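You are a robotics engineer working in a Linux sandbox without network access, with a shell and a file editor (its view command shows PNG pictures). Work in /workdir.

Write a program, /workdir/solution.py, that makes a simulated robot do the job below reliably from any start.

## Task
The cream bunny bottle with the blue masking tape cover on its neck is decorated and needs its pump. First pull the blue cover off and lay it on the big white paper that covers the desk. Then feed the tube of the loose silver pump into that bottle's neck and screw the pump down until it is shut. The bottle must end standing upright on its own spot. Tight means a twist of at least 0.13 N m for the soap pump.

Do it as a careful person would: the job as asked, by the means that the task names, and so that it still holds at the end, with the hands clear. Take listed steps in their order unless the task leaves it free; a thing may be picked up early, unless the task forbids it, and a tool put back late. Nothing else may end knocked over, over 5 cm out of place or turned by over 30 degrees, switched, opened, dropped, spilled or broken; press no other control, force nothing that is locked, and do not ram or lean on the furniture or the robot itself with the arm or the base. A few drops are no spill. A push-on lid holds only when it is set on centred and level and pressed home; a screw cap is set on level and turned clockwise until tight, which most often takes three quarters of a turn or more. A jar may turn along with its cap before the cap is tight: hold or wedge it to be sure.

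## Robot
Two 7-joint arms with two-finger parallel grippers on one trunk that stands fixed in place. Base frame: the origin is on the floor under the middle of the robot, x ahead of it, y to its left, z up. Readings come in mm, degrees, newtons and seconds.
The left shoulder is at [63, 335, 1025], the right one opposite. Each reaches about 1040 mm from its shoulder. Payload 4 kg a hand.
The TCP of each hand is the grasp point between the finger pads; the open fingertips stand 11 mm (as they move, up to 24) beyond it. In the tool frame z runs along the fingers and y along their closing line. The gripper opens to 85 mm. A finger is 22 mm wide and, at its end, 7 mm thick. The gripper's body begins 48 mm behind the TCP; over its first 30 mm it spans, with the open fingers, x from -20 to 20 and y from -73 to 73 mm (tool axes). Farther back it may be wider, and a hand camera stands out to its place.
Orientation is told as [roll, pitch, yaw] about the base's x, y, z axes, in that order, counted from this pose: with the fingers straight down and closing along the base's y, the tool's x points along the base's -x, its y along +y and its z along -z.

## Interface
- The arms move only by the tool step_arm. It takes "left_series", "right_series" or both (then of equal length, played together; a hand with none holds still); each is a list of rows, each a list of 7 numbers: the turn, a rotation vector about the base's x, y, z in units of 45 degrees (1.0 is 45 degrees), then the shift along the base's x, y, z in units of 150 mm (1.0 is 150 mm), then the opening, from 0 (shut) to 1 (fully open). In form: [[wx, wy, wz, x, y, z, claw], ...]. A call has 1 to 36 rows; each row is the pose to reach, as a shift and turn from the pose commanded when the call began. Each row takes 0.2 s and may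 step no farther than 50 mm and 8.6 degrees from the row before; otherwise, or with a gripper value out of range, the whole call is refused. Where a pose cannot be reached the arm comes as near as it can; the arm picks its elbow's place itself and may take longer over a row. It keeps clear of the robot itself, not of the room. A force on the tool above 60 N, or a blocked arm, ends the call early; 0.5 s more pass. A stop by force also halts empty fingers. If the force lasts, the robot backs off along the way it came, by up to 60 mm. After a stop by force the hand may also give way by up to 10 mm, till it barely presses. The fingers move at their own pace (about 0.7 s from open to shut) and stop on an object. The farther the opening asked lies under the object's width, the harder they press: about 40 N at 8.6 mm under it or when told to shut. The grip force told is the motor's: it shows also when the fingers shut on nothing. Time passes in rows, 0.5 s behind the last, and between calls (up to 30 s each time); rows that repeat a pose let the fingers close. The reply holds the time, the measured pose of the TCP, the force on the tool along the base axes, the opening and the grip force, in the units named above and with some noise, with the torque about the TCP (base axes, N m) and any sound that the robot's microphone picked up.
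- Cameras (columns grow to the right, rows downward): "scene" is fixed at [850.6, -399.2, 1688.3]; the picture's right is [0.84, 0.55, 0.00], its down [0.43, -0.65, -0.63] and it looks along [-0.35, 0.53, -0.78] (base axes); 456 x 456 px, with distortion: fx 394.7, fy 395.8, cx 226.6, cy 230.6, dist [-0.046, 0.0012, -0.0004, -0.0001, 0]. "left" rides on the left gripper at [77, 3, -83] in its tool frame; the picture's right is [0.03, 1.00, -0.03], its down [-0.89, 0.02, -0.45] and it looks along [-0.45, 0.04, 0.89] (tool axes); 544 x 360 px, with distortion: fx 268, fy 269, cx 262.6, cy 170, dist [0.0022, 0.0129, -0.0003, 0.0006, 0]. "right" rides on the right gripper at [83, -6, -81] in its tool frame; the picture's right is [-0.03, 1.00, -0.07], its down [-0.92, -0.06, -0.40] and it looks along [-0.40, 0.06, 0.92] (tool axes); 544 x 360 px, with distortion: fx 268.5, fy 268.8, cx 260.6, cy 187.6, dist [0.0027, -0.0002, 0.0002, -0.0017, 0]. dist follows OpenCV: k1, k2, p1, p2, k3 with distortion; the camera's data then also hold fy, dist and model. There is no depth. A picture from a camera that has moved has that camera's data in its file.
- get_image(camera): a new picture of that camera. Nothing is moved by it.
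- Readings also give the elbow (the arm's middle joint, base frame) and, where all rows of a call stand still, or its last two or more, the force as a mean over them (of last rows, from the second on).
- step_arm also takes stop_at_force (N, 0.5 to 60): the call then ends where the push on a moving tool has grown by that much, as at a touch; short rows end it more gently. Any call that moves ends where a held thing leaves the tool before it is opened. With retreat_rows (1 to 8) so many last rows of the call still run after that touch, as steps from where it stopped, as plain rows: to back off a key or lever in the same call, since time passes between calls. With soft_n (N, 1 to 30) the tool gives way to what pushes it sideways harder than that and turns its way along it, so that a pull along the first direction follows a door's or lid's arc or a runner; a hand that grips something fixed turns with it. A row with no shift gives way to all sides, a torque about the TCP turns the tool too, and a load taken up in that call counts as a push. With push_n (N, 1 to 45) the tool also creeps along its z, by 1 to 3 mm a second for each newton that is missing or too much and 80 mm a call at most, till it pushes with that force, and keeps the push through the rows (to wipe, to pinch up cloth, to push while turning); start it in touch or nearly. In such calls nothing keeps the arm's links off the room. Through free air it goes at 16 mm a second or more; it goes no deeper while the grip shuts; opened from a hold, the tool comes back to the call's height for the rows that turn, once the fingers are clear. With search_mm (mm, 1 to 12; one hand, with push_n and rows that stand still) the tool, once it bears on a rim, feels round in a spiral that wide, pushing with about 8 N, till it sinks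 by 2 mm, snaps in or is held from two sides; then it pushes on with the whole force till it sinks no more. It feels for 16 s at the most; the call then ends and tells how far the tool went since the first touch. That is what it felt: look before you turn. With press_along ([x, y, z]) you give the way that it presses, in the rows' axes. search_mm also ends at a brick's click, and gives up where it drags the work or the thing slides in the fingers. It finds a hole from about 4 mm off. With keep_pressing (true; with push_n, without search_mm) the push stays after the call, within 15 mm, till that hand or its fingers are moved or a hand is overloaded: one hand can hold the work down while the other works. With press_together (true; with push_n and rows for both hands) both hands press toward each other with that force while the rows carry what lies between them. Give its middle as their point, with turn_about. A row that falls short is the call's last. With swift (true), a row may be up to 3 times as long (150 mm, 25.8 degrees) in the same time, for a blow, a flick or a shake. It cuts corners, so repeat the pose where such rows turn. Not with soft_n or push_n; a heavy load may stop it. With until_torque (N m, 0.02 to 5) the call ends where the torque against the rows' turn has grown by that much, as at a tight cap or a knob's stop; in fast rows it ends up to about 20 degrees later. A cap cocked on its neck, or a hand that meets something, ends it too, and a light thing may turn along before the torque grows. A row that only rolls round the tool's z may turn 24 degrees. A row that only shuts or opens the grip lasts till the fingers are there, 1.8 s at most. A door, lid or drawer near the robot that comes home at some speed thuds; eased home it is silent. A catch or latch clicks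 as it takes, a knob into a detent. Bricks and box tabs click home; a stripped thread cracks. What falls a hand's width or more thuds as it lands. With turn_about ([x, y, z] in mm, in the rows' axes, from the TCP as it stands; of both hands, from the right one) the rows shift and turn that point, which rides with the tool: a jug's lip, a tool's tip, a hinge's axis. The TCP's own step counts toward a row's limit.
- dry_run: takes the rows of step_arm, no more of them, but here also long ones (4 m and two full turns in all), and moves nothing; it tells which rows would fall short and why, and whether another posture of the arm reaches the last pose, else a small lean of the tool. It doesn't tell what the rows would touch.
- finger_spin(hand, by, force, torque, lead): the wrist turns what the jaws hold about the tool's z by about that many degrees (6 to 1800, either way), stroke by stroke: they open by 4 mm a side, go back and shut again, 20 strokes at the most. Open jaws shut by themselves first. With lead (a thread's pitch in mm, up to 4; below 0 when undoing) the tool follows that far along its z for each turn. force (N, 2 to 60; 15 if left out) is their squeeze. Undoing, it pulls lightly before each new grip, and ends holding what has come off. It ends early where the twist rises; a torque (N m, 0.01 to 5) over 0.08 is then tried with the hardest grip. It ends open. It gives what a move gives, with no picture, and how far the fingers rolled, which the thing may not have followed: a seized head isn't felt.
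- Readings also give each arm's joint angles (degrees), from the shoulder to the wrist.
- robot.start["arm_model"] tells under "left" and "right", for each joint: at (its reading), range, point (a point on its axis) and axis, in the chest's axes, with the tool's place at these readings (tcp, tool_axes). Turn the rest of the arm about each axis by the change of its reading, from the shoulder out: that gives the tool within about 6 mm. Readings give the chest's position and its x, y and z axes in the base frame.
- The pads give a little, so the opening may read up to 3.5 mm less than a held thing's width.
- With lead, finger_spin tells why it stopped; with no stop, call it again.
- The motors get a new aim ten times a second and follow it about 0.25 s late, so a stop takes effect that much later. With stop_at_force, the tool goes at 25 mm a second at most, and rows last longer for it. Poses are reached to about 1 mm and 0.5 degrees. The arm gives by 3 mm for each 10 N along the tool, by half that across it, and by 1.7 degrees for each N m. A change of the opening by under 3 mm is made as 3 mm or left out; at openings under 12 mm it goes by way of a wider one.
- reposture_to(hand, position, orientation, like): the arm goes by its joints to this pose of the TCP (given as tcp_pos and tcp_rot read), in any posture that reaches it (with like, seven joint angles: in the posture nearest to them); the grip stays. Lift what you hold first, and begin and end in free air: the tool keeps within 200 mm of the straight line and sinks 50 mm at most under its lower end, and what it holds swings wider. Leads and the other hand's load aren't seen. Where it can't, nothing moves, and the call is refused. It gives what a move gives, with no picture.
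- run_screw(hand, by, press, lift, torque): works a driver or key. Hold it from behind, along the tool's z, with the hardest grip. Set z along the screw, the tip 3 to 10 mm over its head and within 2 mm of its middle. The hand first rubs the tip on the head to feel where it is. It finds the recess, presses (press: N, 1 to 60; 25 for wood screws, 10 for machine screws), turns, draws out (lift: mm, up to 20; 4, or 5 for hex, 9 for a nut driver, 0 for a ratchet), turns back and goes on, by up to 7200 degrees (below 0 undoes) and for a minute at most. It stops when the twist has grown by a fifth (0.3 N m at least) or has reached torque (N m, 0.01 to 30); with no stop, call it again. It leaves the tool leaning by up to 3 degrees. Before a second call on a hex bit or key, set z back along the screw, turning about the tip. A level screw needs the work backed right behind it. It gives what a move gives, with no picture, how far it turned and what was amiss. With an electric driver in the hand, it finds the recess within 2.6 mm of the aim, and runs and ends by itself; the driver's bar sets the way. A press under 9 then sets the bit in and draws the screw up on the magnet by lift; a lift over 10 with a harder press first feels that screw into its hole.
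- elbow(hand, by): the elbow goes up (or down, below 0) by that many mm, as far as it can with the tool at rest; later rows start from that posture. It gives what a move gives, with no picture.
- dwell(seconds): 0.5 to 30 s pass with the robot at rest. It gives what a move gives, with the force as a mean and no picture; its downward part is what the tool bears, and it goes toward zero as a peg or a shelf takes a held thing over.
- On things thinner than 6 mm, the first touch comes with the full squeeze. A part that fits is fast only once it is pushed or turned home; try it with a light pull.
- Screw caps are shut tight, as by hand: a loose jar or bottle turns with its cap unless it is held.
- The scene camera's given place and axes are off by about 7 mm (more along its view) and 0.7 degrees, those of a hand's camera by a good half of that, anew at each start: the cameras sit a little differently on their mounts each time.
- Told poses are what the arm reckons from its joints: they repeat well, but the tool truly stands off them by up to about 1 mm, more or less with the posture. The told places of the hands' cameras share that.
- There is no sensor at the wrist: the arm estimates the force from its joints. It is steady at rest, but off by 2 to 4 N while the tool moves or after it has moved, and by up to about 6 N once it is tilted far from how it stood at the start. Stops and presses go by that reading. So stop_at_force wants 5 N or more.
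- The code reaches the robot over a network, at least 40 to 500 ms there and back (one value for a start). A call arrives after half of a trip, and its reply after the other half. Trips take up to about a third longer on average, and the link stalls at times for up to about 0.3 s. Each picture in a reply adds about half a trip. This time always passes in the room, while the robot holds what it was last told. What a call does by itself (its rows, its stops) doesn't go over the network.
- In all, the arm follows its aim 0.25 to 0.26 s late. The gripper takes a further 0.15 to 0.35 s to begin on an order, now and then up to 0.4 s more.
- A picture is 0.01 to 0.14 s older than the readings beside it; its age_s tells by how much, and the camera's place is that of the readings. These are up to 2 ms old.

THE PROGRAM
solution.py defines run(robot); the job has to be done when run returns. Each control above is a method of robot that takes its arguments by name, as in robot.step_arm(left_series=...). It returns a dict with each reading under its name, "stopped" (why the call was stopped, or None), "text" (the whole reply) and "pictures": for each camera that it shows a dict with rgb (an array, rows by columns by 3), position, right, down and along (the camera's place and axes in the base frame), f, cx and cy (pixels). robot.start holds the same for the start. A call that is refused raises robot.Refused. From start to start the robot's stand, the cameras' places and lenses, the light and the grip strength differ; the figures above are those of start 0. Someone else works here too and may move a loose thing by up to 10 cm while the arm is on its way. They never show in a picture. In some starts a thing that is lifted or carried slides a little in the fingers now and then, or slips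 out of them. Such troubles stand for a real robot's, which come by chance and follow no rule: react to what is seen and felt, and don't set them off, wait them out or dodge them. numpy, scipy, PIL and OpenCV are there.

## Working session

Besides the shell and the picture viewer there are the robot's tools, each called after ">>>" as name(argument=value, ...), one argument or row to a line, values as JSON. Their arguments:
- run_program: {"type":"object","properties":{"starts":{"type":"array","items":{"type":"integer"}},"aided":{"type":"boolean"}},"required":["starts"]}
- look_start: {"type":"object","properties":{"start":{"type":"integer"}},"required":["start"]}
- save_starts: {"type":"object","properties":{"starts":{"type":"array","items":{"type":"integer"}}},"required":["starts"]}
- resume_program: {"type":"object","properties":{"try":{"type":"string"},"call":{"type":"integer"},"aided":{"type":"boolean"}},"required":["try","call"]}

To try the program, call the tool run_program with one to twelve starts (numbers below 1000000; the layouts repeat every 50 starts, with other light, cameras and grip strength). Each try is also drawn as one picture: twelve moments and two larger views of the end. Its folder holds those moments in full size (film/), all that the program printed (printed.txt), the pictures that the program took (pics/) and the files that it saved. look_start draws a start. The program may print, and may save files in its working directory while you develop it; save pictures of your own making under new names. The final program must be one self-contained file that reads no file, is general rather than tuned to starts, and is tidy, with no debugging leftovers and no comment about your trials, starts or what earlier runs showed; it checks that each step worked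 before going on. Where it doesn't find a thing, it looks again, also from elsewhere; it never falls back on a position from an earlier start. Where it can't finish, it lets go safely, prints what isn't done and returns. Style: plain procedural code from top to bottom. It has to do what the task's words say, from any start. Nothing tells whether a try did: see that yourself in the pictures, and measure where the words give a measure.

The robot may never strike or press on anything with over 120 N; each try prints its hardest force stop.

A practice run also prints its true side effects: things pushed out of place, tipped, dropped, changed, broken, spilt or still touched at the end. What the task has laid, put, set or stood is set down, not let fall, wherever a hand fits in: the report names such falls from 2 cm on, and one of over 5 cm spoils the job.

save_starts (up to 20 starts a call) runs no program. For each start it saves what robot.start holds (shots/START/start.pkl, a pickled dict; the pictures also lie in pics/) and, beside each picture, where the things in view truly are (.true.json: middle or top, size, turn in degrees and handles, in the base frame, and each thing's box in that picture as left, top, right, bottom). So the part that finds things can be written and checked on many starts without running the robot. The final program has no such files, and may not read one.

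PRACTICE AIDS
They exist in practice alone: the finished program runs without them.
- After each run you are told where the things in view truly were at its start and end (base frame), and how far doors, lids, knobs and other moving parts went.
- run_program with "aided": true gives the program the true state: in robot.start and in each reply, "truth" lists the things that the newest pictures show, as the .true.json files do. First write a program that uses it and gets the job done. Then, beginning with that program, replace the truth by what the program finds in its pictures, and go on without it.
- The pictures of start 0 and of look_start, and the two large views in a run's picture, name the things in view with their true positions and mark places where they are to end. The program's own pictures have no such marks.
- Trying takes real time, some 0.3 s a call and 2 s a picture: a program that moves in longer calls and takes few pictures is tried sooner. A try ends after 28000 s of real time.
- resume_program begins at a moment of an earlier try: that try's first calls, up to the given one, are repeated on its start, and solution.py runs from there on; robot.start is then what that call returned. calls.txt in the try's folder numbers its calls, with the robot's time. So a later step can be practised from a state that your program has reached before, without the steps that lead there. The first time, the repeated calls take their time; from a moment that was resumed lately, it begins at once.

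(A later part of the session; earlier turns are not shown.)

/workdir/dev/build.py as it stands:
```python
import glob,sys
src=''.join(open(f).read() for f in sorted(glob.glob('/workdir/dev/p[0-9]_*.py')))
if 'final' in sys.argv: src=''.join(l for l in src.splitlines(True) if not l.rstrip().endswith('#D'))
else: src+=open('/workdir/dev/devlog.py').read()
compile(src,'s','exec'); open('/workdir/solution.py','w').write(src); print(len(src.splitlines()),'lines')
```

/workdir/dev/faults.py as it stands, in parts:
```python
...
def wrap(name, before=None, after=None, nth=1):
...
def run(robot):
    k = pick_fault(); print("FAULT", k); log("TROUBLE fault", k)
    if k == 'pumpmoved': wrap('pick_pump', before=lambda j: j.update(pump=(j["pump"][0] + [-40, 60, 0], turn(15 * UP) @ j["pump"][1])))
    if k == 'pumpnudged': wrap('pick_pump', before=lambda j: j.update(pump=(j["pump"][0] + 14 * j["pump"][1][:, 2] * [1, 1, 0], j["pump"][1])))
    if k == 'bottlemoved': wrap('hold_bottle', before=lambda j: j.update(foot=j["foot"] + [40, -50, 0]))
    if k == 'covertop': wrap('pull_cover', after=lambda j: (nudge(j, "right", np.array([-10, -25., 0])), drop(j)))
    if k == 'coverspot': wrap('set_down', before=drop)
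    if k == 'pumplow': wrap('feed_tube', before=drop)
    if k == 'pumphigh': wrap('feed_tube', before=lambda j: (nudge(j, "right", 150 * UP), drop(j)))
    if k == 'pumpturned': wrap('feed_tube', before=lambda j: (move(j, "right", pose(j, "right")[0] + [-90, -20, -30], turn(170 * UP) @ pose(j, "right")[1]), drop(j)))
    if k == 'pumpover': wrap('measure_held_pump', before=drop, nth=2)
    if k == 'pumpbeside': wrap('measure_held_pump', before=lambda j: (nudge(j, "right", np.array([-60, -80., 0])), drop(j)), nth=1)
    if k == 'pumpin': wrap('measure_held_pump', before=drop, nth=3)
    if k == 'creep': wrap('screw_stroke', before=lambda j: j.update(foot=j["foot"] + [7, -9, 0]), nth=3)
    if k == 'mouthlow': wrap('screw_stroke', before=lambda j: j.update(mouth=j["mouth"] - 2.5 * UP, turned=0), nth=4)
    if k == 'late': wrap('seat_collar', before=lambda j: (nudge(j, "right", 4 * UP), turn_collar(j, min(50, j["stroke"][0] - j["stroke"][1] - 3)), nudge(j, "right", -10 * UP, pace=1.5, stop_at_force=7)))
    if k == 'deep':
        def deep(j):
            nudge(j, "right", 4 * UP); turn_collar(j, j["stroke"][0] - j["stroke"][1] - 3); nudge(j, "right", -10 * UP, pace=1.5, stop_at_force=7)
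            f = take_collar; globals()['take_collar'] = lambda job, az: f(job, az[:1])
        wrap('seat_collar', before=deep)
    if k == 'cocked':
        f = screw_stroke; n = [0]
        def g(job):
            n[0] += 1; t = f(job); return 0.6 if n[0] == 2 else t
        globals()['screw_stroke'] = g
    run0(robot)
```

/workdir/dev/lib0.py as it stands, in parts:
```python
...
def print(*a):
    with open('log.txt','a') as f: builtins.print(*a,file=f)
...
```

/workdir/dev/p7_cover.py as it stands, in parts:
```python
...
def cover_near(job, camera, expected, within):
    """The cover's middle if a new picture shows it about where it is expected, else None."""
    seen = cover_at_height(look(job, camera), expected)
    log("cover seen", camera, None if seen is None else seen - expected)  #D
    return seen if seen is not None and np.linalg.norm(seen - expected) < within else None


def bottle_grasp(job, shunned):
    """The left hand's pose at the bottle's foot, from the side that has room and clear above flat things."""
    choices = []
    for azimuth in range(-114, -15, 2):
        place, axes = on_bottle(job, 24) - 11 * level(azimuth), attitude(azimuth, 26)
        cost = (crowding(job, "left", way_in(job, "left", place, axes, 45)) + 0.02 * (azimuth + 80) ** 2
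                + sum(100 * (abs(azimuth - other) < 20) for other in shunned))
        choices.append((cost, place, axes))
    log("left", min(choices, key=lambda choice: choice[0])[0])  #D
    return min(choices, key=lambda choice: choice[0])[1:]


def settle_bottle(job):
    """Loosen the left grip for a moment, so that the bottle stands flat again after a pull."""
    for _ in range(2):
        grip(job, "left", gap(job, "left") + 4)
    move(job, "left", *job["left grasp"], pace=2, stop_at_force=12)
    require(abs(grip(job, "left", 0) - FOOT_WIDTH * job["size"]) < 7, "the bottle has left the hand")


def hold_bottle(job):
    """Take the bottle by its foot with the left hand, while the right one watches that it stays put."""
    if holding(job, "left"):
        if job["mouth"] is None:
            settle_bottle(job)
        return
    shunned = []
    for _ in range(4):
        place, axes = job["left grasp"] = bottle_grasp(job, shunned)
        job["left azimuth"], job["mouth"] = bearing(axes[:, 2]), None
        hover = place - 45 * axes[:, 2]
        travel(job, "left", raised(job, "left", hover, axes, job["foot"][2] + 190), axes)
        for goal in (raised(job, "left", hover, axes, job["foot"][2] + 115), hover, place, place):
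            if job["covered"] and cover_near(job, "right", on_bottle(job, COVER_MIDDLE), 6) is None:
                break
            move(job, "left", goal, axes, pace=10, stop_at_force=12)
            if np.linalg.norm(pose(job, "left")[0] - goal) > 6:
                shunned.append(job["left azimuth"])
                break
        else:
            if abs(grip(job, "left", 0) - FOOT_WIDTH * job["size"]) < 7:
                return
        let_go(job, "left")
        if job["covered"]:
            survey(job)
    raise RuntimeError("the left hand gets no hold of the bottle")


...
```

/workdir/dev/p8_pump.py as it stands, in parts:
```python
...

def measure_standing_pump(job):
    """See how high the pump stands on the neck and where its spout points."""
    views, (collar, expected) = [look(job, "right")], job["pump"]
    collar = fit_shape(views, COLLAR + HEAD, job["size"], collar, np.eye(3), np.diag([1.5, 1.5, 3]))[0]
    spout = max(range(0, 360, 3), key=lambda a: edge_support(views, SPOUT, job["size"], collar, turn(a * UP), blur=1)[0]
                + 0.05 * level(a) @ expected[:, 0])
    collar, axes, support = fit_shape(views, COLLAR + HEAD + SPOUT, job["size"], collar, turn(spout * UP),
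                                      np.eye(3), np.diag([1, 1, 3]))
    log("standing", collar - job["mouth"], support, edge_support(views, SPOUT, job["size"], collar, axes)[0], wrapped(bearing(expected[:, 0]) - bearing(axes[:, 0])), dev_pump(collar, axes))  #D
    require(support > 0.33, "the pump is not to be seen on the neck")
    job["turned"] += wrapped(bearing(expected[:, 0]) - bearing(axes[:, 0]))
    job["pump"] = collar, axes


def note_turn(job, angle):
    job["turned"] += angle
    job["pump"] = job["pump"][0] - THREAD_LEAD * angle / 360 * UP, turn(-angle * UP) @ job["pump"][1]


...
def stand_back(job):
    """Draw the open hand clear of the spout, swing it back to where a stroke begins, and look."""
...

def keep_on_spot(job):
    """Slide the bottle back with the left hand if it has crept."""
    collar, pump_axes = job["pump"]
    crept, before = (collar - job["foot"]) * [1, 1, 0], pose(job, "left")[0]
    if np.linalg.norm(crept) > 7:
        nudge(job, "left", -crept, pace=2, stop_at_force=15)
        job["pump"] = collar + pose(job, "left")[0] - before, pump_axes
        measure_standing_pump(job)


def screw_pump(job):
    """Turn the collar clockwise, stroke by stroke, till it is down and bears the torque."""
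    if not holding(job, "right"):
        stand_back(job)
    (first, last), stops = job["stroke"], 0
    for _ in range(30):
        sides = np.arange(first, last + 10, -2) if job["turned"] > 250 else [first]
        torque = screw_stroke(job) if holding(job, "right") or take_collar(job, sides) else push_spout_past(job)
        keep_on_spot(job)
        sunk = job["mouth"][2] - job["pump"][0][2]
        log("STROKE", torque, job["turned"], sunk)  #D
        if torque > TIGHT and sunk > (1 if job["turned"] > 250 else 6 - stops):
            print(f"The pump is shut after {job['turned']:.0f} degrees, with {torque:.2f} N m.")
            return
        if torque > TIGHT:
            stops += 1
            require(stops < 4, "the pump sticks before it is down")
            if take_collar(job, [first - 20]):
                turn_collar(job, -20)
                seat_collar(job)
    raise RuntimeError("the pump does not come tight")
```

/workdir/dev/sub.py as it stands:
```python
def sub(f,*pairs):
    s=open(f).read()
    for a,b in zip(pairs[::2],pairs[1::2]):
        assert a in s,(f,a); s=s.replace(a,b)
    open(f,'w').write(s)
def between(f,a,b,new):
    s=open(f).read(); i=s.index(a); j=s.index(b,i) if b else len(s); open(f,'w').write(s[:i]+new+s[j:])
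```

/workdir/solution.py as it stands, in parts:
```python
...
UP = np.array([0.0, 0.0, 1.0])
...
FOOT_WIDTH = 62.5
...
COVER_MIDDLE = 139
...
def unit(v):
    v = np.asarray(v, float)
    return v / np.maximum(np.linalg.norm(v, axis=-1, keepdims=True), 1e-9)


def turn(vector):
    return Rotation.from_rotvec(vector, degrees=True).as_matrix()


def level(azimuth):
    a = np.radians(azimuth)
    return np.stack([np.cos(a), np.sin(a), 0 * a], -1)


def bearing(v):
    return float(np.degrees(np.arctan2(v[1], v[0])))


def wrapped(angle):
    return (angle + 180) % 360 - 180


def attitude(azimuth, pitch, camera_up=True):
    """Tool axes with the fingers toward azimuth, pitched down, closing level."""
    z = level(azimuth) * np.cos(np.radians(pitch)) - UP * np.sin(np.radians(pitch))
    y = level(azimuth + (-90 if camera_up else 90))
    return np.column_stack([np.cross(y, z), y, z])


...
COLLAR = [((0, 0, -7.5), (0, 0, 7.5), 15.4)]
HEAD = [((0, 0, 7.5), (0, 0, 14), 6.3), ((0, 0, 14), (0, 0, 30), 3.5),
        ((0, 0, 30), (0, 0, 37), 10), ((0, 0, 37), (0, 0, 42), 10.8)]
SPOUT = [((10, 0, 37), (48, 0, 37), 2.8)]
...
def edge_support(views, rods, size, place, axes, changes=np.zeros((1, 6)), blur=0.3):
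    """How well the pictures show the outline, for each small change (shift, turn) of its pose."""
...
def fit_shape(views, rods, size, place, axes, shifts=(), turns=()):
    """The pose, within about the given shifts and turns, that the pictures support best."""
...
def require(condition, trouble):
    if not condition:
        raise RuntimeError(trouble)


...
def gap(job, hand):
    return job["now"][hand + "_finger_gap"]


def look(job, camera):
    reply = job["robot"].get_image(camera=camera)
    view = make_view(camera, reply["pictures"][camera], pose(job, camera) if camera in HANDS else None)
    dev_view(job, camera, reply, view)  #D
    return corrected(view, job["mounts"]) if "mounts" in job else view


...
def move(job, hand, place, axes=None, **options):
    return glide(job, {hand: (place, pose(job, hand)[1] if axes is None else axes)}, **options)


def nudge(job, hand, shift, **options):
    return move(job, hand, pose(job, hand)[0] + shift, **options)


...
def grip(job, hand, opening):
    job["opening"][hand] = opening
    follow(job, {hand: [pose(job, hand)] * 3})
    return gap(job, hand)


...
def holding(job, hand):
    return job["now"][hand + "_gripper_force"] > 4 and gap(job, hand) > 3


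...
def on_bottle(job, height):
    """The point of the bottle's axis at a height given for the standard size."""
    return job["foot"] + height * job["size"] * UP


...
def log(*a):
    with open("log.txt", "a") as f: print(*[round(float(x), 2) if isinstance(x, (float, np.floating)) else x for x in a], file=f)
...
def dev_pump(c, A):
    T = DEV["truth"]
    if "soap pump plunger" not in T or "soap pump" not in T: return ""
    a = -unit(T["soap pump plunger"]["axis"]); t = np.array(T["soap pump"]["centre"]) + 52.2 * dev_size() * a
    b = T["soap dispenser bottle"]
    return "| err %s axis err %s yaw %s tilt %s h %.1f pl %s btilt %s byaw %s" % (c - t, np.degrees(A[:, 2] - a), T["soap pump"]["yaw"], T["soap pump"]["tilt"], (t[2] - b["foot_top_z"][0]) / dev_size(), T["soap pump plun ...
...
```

```bash
cd /workdir && cat > /tmp/e.py <<'EOF'
import sys; sys.path.insert(0,'/workdir/dev')
from sub import sub, between
D='/workdir/dev/'
sub(D+'p7_cover.py','on_bottle(job, 24) - 11 * level(azimuth), attitude(azimuth, 26)','on_bottle(job, 21) - 12.5 * level(azimuth), attitude(azimuth, 27)')
between(D+'p7_cover.py','def settle_bottle(job):','def hold_bottle','''def settle_bottle(job, crept=0):
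    """Loosen the left grip so that the bottle stands flat, grip it where it has crept to, and slide it back."""
    place, axes = job["left grasp"]
    for _ in range(2):
        grip(job, "left", gap(job, "left") + 4)
    move(job, "left", place + crept, axes, pace=2, stop_at_force=12)
    require(abs(grip(job, "left", 0) - FOOT_WIDTH * job["size"]) < 7, "the bottle has left the hand")
    move(job, "left", place, axes, pace=2, stop_at_force=15)


def shut_on_bottle(job):
    """Shut the left hand on the foot, and again a little lower if that wedges the bottle out; true if it holds."""
    cover = on_bottle(job, COVER_MIDDLE)
    before = cover_near(job, "right", cover, 20)
    if abs(grip(job, "left", 0) - FOOT_WIDTH * job["size"]) > 7:
        return False
    after = cover_near(job, "right", cover, 20)
    if before is not None and after is not None and np.linalg.norm(after - before) > 3:
        job["left grasp"] = job["left grasp"][0] - UP, job["left grasp"][1]
        settle_bottle(job, after - before)
        log("reseated", after - before, cover_near(job, "right", cover, 30) - before)  #D
    return True


''')
sub(D+'p7_cover.py','''            if abs(grip(job, "left", 0) - FOOT_WIDTH * job["size"]) < 7:
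                return
''','''            if shut_on_bottle(job):
                return
''')
between(D+'p8_pump.py','def measure_standing_pump(job):','def note_turn','''def fit_standing_pump(views, size, collar, expected, slack):
    collar = fit_shape(views, COLLAR + HEAD, size, collar, np.eye(3), np.diag([slack, slack, 3]))[0]
    spout = max(range(0, 360, 3), key=lambda a: edge_support(views, SPOUT, size, collar, turn(a * UP), blur=1)[0]
                + 0.05 * level(a) @ expected[:, 0])
    return fit_shape(views, COLLAR + HEAD + SPOUT, size, collar, turn(spout * UP), np.eye(3), np.diag([1, 1, 3]))


def measure_standing_pump(job):
    """See how high the pump stands on the neck and where its spout points."""
    views = [look(job, "right")]
    for slack, enough in ((1.5, 0.33), (5, 0.4), (10, 0.4)):
        collar, axes, support = fit_standing_pump(views, job["size"], *job["pump"], slack)
        log("standing", collar - job["mouth"], support, edge_support(views, SPOUT, job["size"], collar, axes)[0], wrapped(bearing(job["pump"][1][:, 0]) - bearing(axes[:, 0])), dev_pump(collar, axes))  #D
        if support > enough:
            job["turned"] += wrapped(bearing(job["pump"][1][:, 0]) - bearing(axes[:, 0]))
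            job["pump"] = collar, axes
            return
    raise RuntimeError("the pump is not to be seen on the neck")


''')
between(D+'p8_pump.py','def keep_on_spot(job):','def screw_pump','''def keep_on_spot(job):
    """Bring the bottle back with the left hand if it has crept."""
    collar, pump_axes = job["pump"]
    crept = (collar - job["foot"]) * [1, 1, 0]
    if np.linalg.norm(crept) > 7:
        settle_bottle(job, min(np.linalg.norm(crept), 10) * unit(crept))
        job["pump"] = collar - crept, pump_axes
        measure_standing_pump(job)


''')
sub(D+'p8_pump.py','''    if not holding(job, "right"):
        stand_back(job)
    (first''','''    if not holding(job, "right"):
        settle_bottle(job)
        stand_back(job)
    (first''')
sub(D+'faults.py','''wrap('screw_stroke', before=lambda j: j.update(foot=j["foot"] + [7, -9, 0]), nth=3)''','''wrap('keep_on_spot', before=lambda j: (nudge(j, "left", 9 * level(j["left azimuth"]), pace=2), settle_bottle(j), measure_standing_pump(j)), nth=3)
    if k == 'high':
        f = bottle_grasp; globals()['bottle_grasp'] = lambda j, s: (lambda p, a: (p + 2 * UP, a))(*f(j, s))''')
EOF
python3 /tmp/e.py && python3 dev/build.py && rm -rf /tmp/fault_* && (echo "FAULTS='creep1 high1 deep1'.split()"; cat dev/faults.py) >> solution.py; for r in 112 105 94 98 78; do echo $r $(grep STROKE runs/032_start$r/log.txt | tail -3); done
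```

```text
1444 lines
112 STROKE 0 274.4 4.17 STROKE 0 329.36 4.82 STROKE 1.61 361.83 4.37
105 STROKE 0 277.31 4.2 STROKE 0 333.43 4.66 STROKE 0.57 361.58 4.9
94 STROKE 0 267.31 4.21 STROKE 0 319.24 4.69 STROKE 0.98 362.81 5.28
98 STROKE 0 293.54 5.87 STROKE -0.12 354.14 6.67 STROKE 0.78 362.57 6.47
78 STROKE 0 320.41 4.37 STROKE 0 359.82 4.7 STROKE 1.0 363.66 4.82
```

>>> run_program(
  starts=[113,103,107,112,109,98,92,114,99,82,102,111],
  aided=true,
)

```text
start 113: the program ran to its end; ended at 452 s after 225 calls; force stops 0; side effects: none; picture: runs/033_start113/film.png
truly, at the start (base frame, mm): soap dispenser bottle middle [767.0, 54.0, 884.0], turned -94.0 degrees; masking tape cover middle [767.0, 54.0, 956.0], turned -94.0 degrees; soap pump plunger middle [581.0, -136.0, 820.0], slid to -0.0 (shut 0.0, open 13.0)
truly, at the end (base frame, mm): soap dispenser bottle middle [767.0, 53.0, 884.0], turned -93.0 degrees; soap pump plunger middle [777.0, 51.0, 994.0], slid to -0.0 (shut 0.0, open 13.0); soap pump middle [767.0, 53.0, 898.0], turned 79.0 degrees
truly, parts that move: soap pump plunger slides from 0 (shut) to 13 (open) mm: -0 at the start, -0 to -0 on the way, -0 at the end; ink pad lid turns from 0 (shut) to 180 (open) degrees: 180 at the start, 180 to 180 on the way, 180 at the end
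FAULT None
The pump is shut after 360 degrees, with 0.73 N m.
Done.

start 103: the program ran to its end; ended at 454 s after 231 calls; force stops 0; side effects: none; picture: runs/033_start103/film.png
truly, at the start (base frame, mm): soap dispenser bottle middle [789.0, 38.0, 816.0], turned -90.0 degrees; soap pump plunger middle [629.0, -151.0, 757.0], slid to -0.0 (shut 0.0, open 12.0); soap pump middle [718.0, -152.0, 757.0], turned -90.0 degrees
truly, at the end (base frame, mm): soap dispenser bottle middle [790.0, 38.0, 816.0], turned -90.0 degrees; soap pump plunger middle [798.0, 36.0, 919.0], slid to -0.0 (shut 0.0, open 12.0); soap pump middle [790.0, 38.0, 830.0], turned 79.0 degrees
truly, parts that move: soap pump plunger slides from 0 (shut) to 12 (open) mm: -0 at the start, -0 to -0 on the way, -0 at the end; ink pad lid turns from 0 (shut) to 180 (open) degrees: 180 at the start, 180 to 180 on the way, 180 at the end
FAULT creep
The pump is shut after 362 degrees, with 0.74 N m.
Done.

start 107: the program ran to its end; ended at 448 s after 215 calls; force stops 0; side effects: none; picture: runs/033_start107/film.png
truly, at the start (base frame, mm): soap dispenser bottle middle [790.0, 139.0, 808.0], turned -88.0 degrees; soap pump plunger middle [637.0, -55.0, 749.0], slid to -0.0 (shut 0.0, open 12.0); soap pump middle [726.0, -53.0, 749.0], turned -88.0 degrees
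truly, at the end (base frame, mm): soap dispenser bottle middle [789.0, 137.0, 808.0], turned -88.0 degrees; soap pump plunger middle [798.0, 135.0, 911.0], slid to -0.0 (shut 0.0, open 12.0); soap pump middle [789.0, 137.0, 822.0], turned 79.0 degrees
truly, parts that move: soap pump plunger slides from 0 (shut) to 12 (open) mm: -0 at the start, -0 to -0 on the way, -0 at the end; ink pad lid turns from 0 (shut) to 180 (open) degrees: 180 at the start, 180 to 180 on the way, 180 at the end
FAULT high
The pump is shut after 362 degrees, with 0.96 N m.
Done.

start 112: the program ran to its end; ended at 482 s after 210 calls; force stops 0; side effects: none; picture: runs/033_start112/film.png
truly, at the start (base frame, mm): soap dispenser bottle middle [782.0, 25.0, 787.0], turned -94.0 degrees; frog money bank middle [569.0, -333.0, 769.0], turned -52.0 degrees; wood stain jar lid middle [594.0, 62.0, 827.0], turned -172.0 degrees; soap pump plunger middle [617.0, -146.0, 730.0], slid to -0.0 (shut 0.0, open 11.0); soap pump middle [703.0, -150.0, 731.0], turned -92.0 degrees; wood stain jar middle [594.0, 62.0, 774.0], turned -172.0 degrees
truly, at the end (base frame, mm): soap dispenser bottle middle [780.0, 25.0, 787.0], turned -93.0 degrees; wood stain jar lid middle [594.0, 62.0, 827.0], turned -172.0 degrees; soap pump plunger middle [788.0, 24.0, 885.0], slid to -0.0 (shut 0.0, open 11.0); wood stain jar middle [594.0, 62.0, 774.0], turned -172.0 degrees; frog money bank middle [569.0, -333.0, 769.0], turned -52.0 degrees; soap pump middle [780.0, 25.0, 800.0], turned 83.0 degrees
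truly, parts that move: soap pump plunger slides from 0 (shut) to 11 (open) mm: -0 at the start, -0 to -0 on the way, -0 at the end
FAULT None
The pump is shut after 360 degrees, with 1.14 N m.
Done.

start 109: the program ran to its end; ended at 538 s after 275 calls; force stops 0; side effects: none; picture: runs/033_start109/film.png
truly, at the start (base frame, mm): soap dispenser bottle middle [812.0, 201.0, 765.0], turned -83.0 degrees; glitter jar lid middle [576.0, 156.0, 805.0], turned -38.0 degrees; glitter jar middle [576.0, 156.0, 752.0], turned -38.0 degrees; flat paintbrush middle [721.0, 310.0, 699.0], turned -23.0 degrees; masking tape cover middle [812.0, 201.0, 828.0], turned -83.0 degrees; soap pump plunger middle [681.0, 9.0, 709.0], slid to -0.0 (shut 0.0, open 11.0); scalloped paper plate middle [722.0, 668.0, 740.0], turned -59.0 degrees
truly, at the end (base frame, mm): soap dispenser bottle middle [814.0, 200.0, 765.0], turned -83.0 degrees; glitter jar lid middle [576.0, 156.0, 805.0], turned -38.0 degrees; soap pump plunger middle [822.0, 198.0, 862.0], slid to -0.0 (shut 0.0, open 11.0); soap pump middle [814.0, 200.0, 778.0], turned 80.0 degrees; glitter jar middle [576.0, 156.0, 752.0], turned -38.0 degrees
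truly, parts that move: soap pump plunger slides from 0 (shut) to 11 (open) mm: -0 at the start, -0 to -0 on the way, -0 at the end; ink pad lid turns from 0 (shut) to 180 (open) degrees: 180 at the start, 180 to 180 on the way, 180 at the end
FAULT None
The pump is shut after 362 degrees, with 0.81 N m.
Done.

start 98: the program ran to its end; ended at 465 s after 225 calls; force stops 0; side effects: none; picture: runs/033_start98/film.png
truly, at the start (base frame, mm): soap dispenser bottle middle [773.0, 64.0, 798.0], turned -92.0 degrees; glitter jar lid middle [652.0, -310.0, 837.0], turned -157.0 degrees; soap pump plunger middle [610.0, -113.0, 740.0], slid to -0.0 (shut 0.0, open 11.0); glitter jar middle [652.0, -310.0, 783.0], turned -157.0 degrees; soap pump middle [697.0, -117.0, 740.0], turned -92.0 degrees; masking tape cover middle [773.0, 64.0, 863.0], turned -92.0 degrees; flat paintbrush middle [694.0, 229.0, 730.0], turned -75.0 degrees; wooden stir stick middle [800.0, -272.0, 727.0], turned -10.0 degrees
truly, at the end (base frame, mm): soap dispenser bottle middle [774.0, 66.0, 798.0], turned -92.0 degrees; glitter jar lid middle [652.0, -310.0, 837.0], turned -157.0 degrees; soap pump plunger middle [782.0, 66.0, 898.0], slid to -0.0 (shut 0.0, open 11.0); soap pump middle [774.0, 66.0, 811.0], turned 90.0 degrees; glitter jar middle [652.0, -310.0, 783.0], turned -157.0 degrees
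truly, parts that move: soap pump plunger slides from 0 (shut) to 11 (open) mm: -0 at the start, -0 to -0 on the way, -0 at the end; ink pad lid turns from 0 (shut) to 180 (open) degrees: 180 at the start, 180 to 180 on the way, 180 at the end
FAULT None
The pump is shut after 361 degrees, with 1.04 N m.
Done.

start 92: the program ran to its end; ended at 472 s after 252 calls; force stops 0; side effects: none; picture: runs/033_start92/film.png
truly, at the start (base frame, mm): soap dispenser bottle middle [755.0, 76.0, 866.0], turned -89.0 degrees; wood stain jar lid middle [595.0, 65.0, 908.0], turned 173.0 degrees; wood stain jar middle [595.0, 65.0, 850.0], turned 173.0 degrees; soap pump plunger middle [588.0, -129.0, 803.0], slid to -0.0 (shut 0.0, open 12.0); soap pump middle [684.0, -128.0, 803.0], turned -89.0 degrees; masking tape cover middle [755.0, 76.0, 937.0], turned -89.0 degrees; flat paintbrush middle [718.0, 213.0, 792.0], turned -39.0 degrees
truly, at the end (base frame, mm): soap dispenser bottle middle [754.0, 74.0, 866.0], turned -90.0 degrees; wood stain jar lid middle [595.0, 65.0, 908.0], turned 173.0 degrees; soap pump plunger middle [763.0, 76.0, 975.0], slid to -0.0 (shut 0.0, open 12.0); soap pump middle [754.0, 74.0, 880.0], turned 102.0 degrees; wood stain jar middle [595.0, 65.0, 850.0], turned 173.0 degrees
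truly, parts that move: soap pump plunger slides from 0 (shut) to 12 (open) mm: -0 at the start, -0 to -0 on the way, -0 at the end
FAULT None
The pump is shut after 362 degrees, with 0.52 N m.
Done.

start 114: the program ran to its end; ended at 540 s after 303 calls; force stops 0; side effects: none; picture: runs/033_start114/film.png
truly, at the start (base frame, mm): soap dispenser bottle middle [797.0, 47.0, 781.0], turned -89.0 degrees; kitchen roll middle [608.0, 65.0, 818.0], turned -89.0 degrees; funnel middle [533.0, -346.0, 766.0], turned 19.0 degrees; soap pump plunger middle [649.0, -133.0, 725.0], slid to -0.0 (shut 0.0, open 11.0); soap pump middle [734.0, -128.0, 725.0], turned -86.0 degrees
truly, at the end (base frame, mm): soap dispenser bottle middle [796.0, 46.0, 781.0], turned -89.0 degrees; kitchen roll middle [608.0, 65.0, 818.0], turned -89.0 degrees; soap pump plunger middle [805.0, 45.0, 879.0], slid to -0.0 (shut 0.0, open 11.0); soap pump middle [796.0, 46.0, 794.0], turned 84.0 degrees; funnel middle [533.0, -346.0, 766.0], turned 19.0 degrees
truly, parts that move: soap pump plunger slides from 0 (shut) to 11 (open) mm: -0 at the start, -0 to -0 on the way, -0 at the end
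FAULT None
The pump is shut after 362 degrees, with 1.56 N m.
Done.

start 99: the program ran to its end; ended at 577 s after 241 calls; force stops 0; side effects: none; picture: runs/033_start99/film.png
truly, at the start (base frame, mm): soap dispenser bottle middle [769.0, 45.0, 771.0], turned -93.0 degrees; masking tape cover middle [769.0, 45.0, 836.0], turned -93.0 degrees; soap pump plunger middle [606.0, -127.0, 715.0], slid to -0.0 (shut 0.0, open 11.0); funnel middle [700.0, -298.0, 758.0], turned 27.0 degrees; soap pump middle [692.0, -132.0, 715.0], turned -92.0 degrees; flat paintbrush middle [772.0, 241.0, 705.0], turned -33.0 degrees
truly, at the end (base frame, mm): soap dispenser bottle middle [767.0, 41.0, 771.0], turned -97.0 degrees; soap pump plunger middle [775.0, 40.0, 870.0], slid to -0.0 (shut 0.0, open 11.0); soap pump middle [767.0, 41.0, 785.0], turned 79.0 degrees
truly, parts that move: soap pump plunger slides from 0 (shut) to 11 (open) mm: -0 at the start, -0 to -0 on the way, -0 at the end; ink pad lid turns from 0 (shut) to 180 (open) degrees: 180 at the start, 180 to 180 on the way, 180 at the end
FAULT None
The pump is shut after 363 degrees, with 0.49 N m.
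Done.

start 82: the program ran to its end; ended at 526 s after 258 calls; force stops 0; side effects: none; picture: runs/033_start82/film.png
truly, at the start (base frame, mm): soap dispenser bottle middle [846.0, 19.0, 895.0], turned -95.0 degrees; soap pump plunger middle [653.0, -175.0, 830.0], slid to -0.0 (shut 0.0, open 13.0); glitter jar lid middle [676.0, 45.0, 939.0], turned 129.0 degrees; kitchen roll middle [734.0, -335.0, 938.0], turned -159.0 degrees; soap pump middle [751.0, -185.0, 830.0], turned -95.0 degrees; glitter jar middle [676.0, 45.0, 879.0], turned 129.0 degrees
truly, at the end (base frame, mm): soap dispenser bottle middle [844.0, 17.0, 895.0], turned -96.0 degrees; glitter jar lid middle [676.0, 45.0, 939.0], turned 129.0 degrees; kitchen roll middle [734.0, -335.0, 938.0], turned -159.0 degrees; soap pump plunger middle [851.0, 11.0, 1009.0], slid to -0.0 (shut 0.0, open 13.0); glitter jar middle [676.0, 45.0, 879.0], turned 129.0 degrees; soap pump middle [844.0, 17.0, 910.0], turned 47.0 degrees
truly, parts that move: soap pump plunger slides from 0 (shut) to 13 (open) mm: -0 at the start, -0 to -0 on the way, -0 at the end
FAULT None
The pump is shut after 362 degrees, with 1.56 N m.
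Done.

start 102: the program ran to its end; ended at 486 s after 247 calls; force stops 0; side effects: none; picture: runs/033_start102/film.png
truly, at the start (base frame, mm): soap dispenser bottle middle [742.0, 181.0, 798.0], turned -84.0 degrees; soap pump plunger middle [603.0, -19.0, 740.0], slid to -0.0 (shut 0.0, open 11.0); soap pump middle [691.0, -10.0, 740.0], turned -84.0 degrees; masking tape cover middle [742.0, 181.0, 864.0], turned -84.0 degrees; flat paintbrush middle [702.0, 389.0, 729.0], turned -57.0 degrees; wooden stir stick middle [803.0, -218.0, 727.0], turned -10.0 degrees; glitter jar lid middle [915.0, -60.0, 840.0], turned 19.0 degrees; scalloped paper plate middle [653.0, 664.0, 770.0], turned -60.0 degrees
truly, at the end (base frame, mm): soap dispenser bottle middle [741.0, 182.0, 798.0], turned -85.0 degrees; soap pump plunger middle [749.0, 180.0, 899.0], slid to -0.0 (shut 0.0, open 11.0); soap pump middle [741.0, 182.0, 811.0], turned 74.0 degrees
truly, parts that move: soap pump plunger slides from 0 (shut) to 11 (open) mm: -0 at the start, -0 to -0 on the way, -0 at the end
FAULT deep
The pump is shut after 310 degrees, with 0.82 N m.
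Done.

start 111: the program ran to its end; ended at 527 s after 237 calls; force stops 0; side effects: none; picture: runs/033_start111/film.png
truly, at the start (base frame, mm): soap dispenser bottle middle [779.0, 63.0, 817.0], turned -88.0 degrees; soap pump plunger middle [628.0, -132.0, 759.0], slid to -0.0 (shut 0.0, open 12.0); glitter jar lid middle [589.0, 43.0, 859.0], turned -9.0 degrees; soap pump middle [717.0, -128.0, 759.0], turned -87.0 degrees; glitter jar middle [589.0, 43.0, 804.0], turned -9.0 degrees; wooden gift tag middle [666.0, -532.0, 746.0], turned 24.0 degrees
truly, at the end (base frame, mm): soap dispenser bottle middle [777.0, 62.0, 817.0], turned -89.0 degrees; glitter jar lid middle [589.0, 43.0, 859.0], turned -9.0 degrees; soap pump plunger middle [785.0, 62.0, 919.0], slid to -0.0 (shut 0.0, open 12.0); soap pump middle [777.0, 62.0, 831.0], turned 91.0 degrees; glitter jar middle [589.0, 43.0, 804.0], turned -9.0 degrees
truly, parts that move: soap pump plunger slides from 0 (shut) to 12 (open) mm: -0 at the start, -0 to -0 on the way, -0 at the end
FAULT None
The pump is shut after 361 degrees, with 1.00 N m.
Done.
```

```bash
cd /workdir && python3 dev/build.py final && grep -n -E "#D|dev_|log\(|open\(|pickle|truth" solution.py; awk 'length>120' solution.py; wc -l solution.py; cp solution.py dev/final_034.py; python3 - <<'E'
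import ast,re
src=open('solution.py').read()
t=ast.parse(src)
for n in t.body:
    if isinstance(n,ast.FunctionDef):
        if len(re.findall(r'\b'+n.name+r'\b',src))<2: print('unused',n.name)
    if isinstance(n,ast.Assign):
        for tg in n.targets:
            for nm in ast.walk(tg):
                if isinstance(nm,ast.Name) and len(re.findall(r'\b'+nm.id+r'\b',src))<2: print('unused const',nm.id)
E
python3 -m pyflakes solution.py 2>&1 | head
```

```text
1358 lines
214:    logs = np.log(cv2.GaussianBlur(view["rgb"].astype(np.float32), (0, 0), blur) + 20)
1358 solution.py
unused run
python3.13: No module named pyflakes
```

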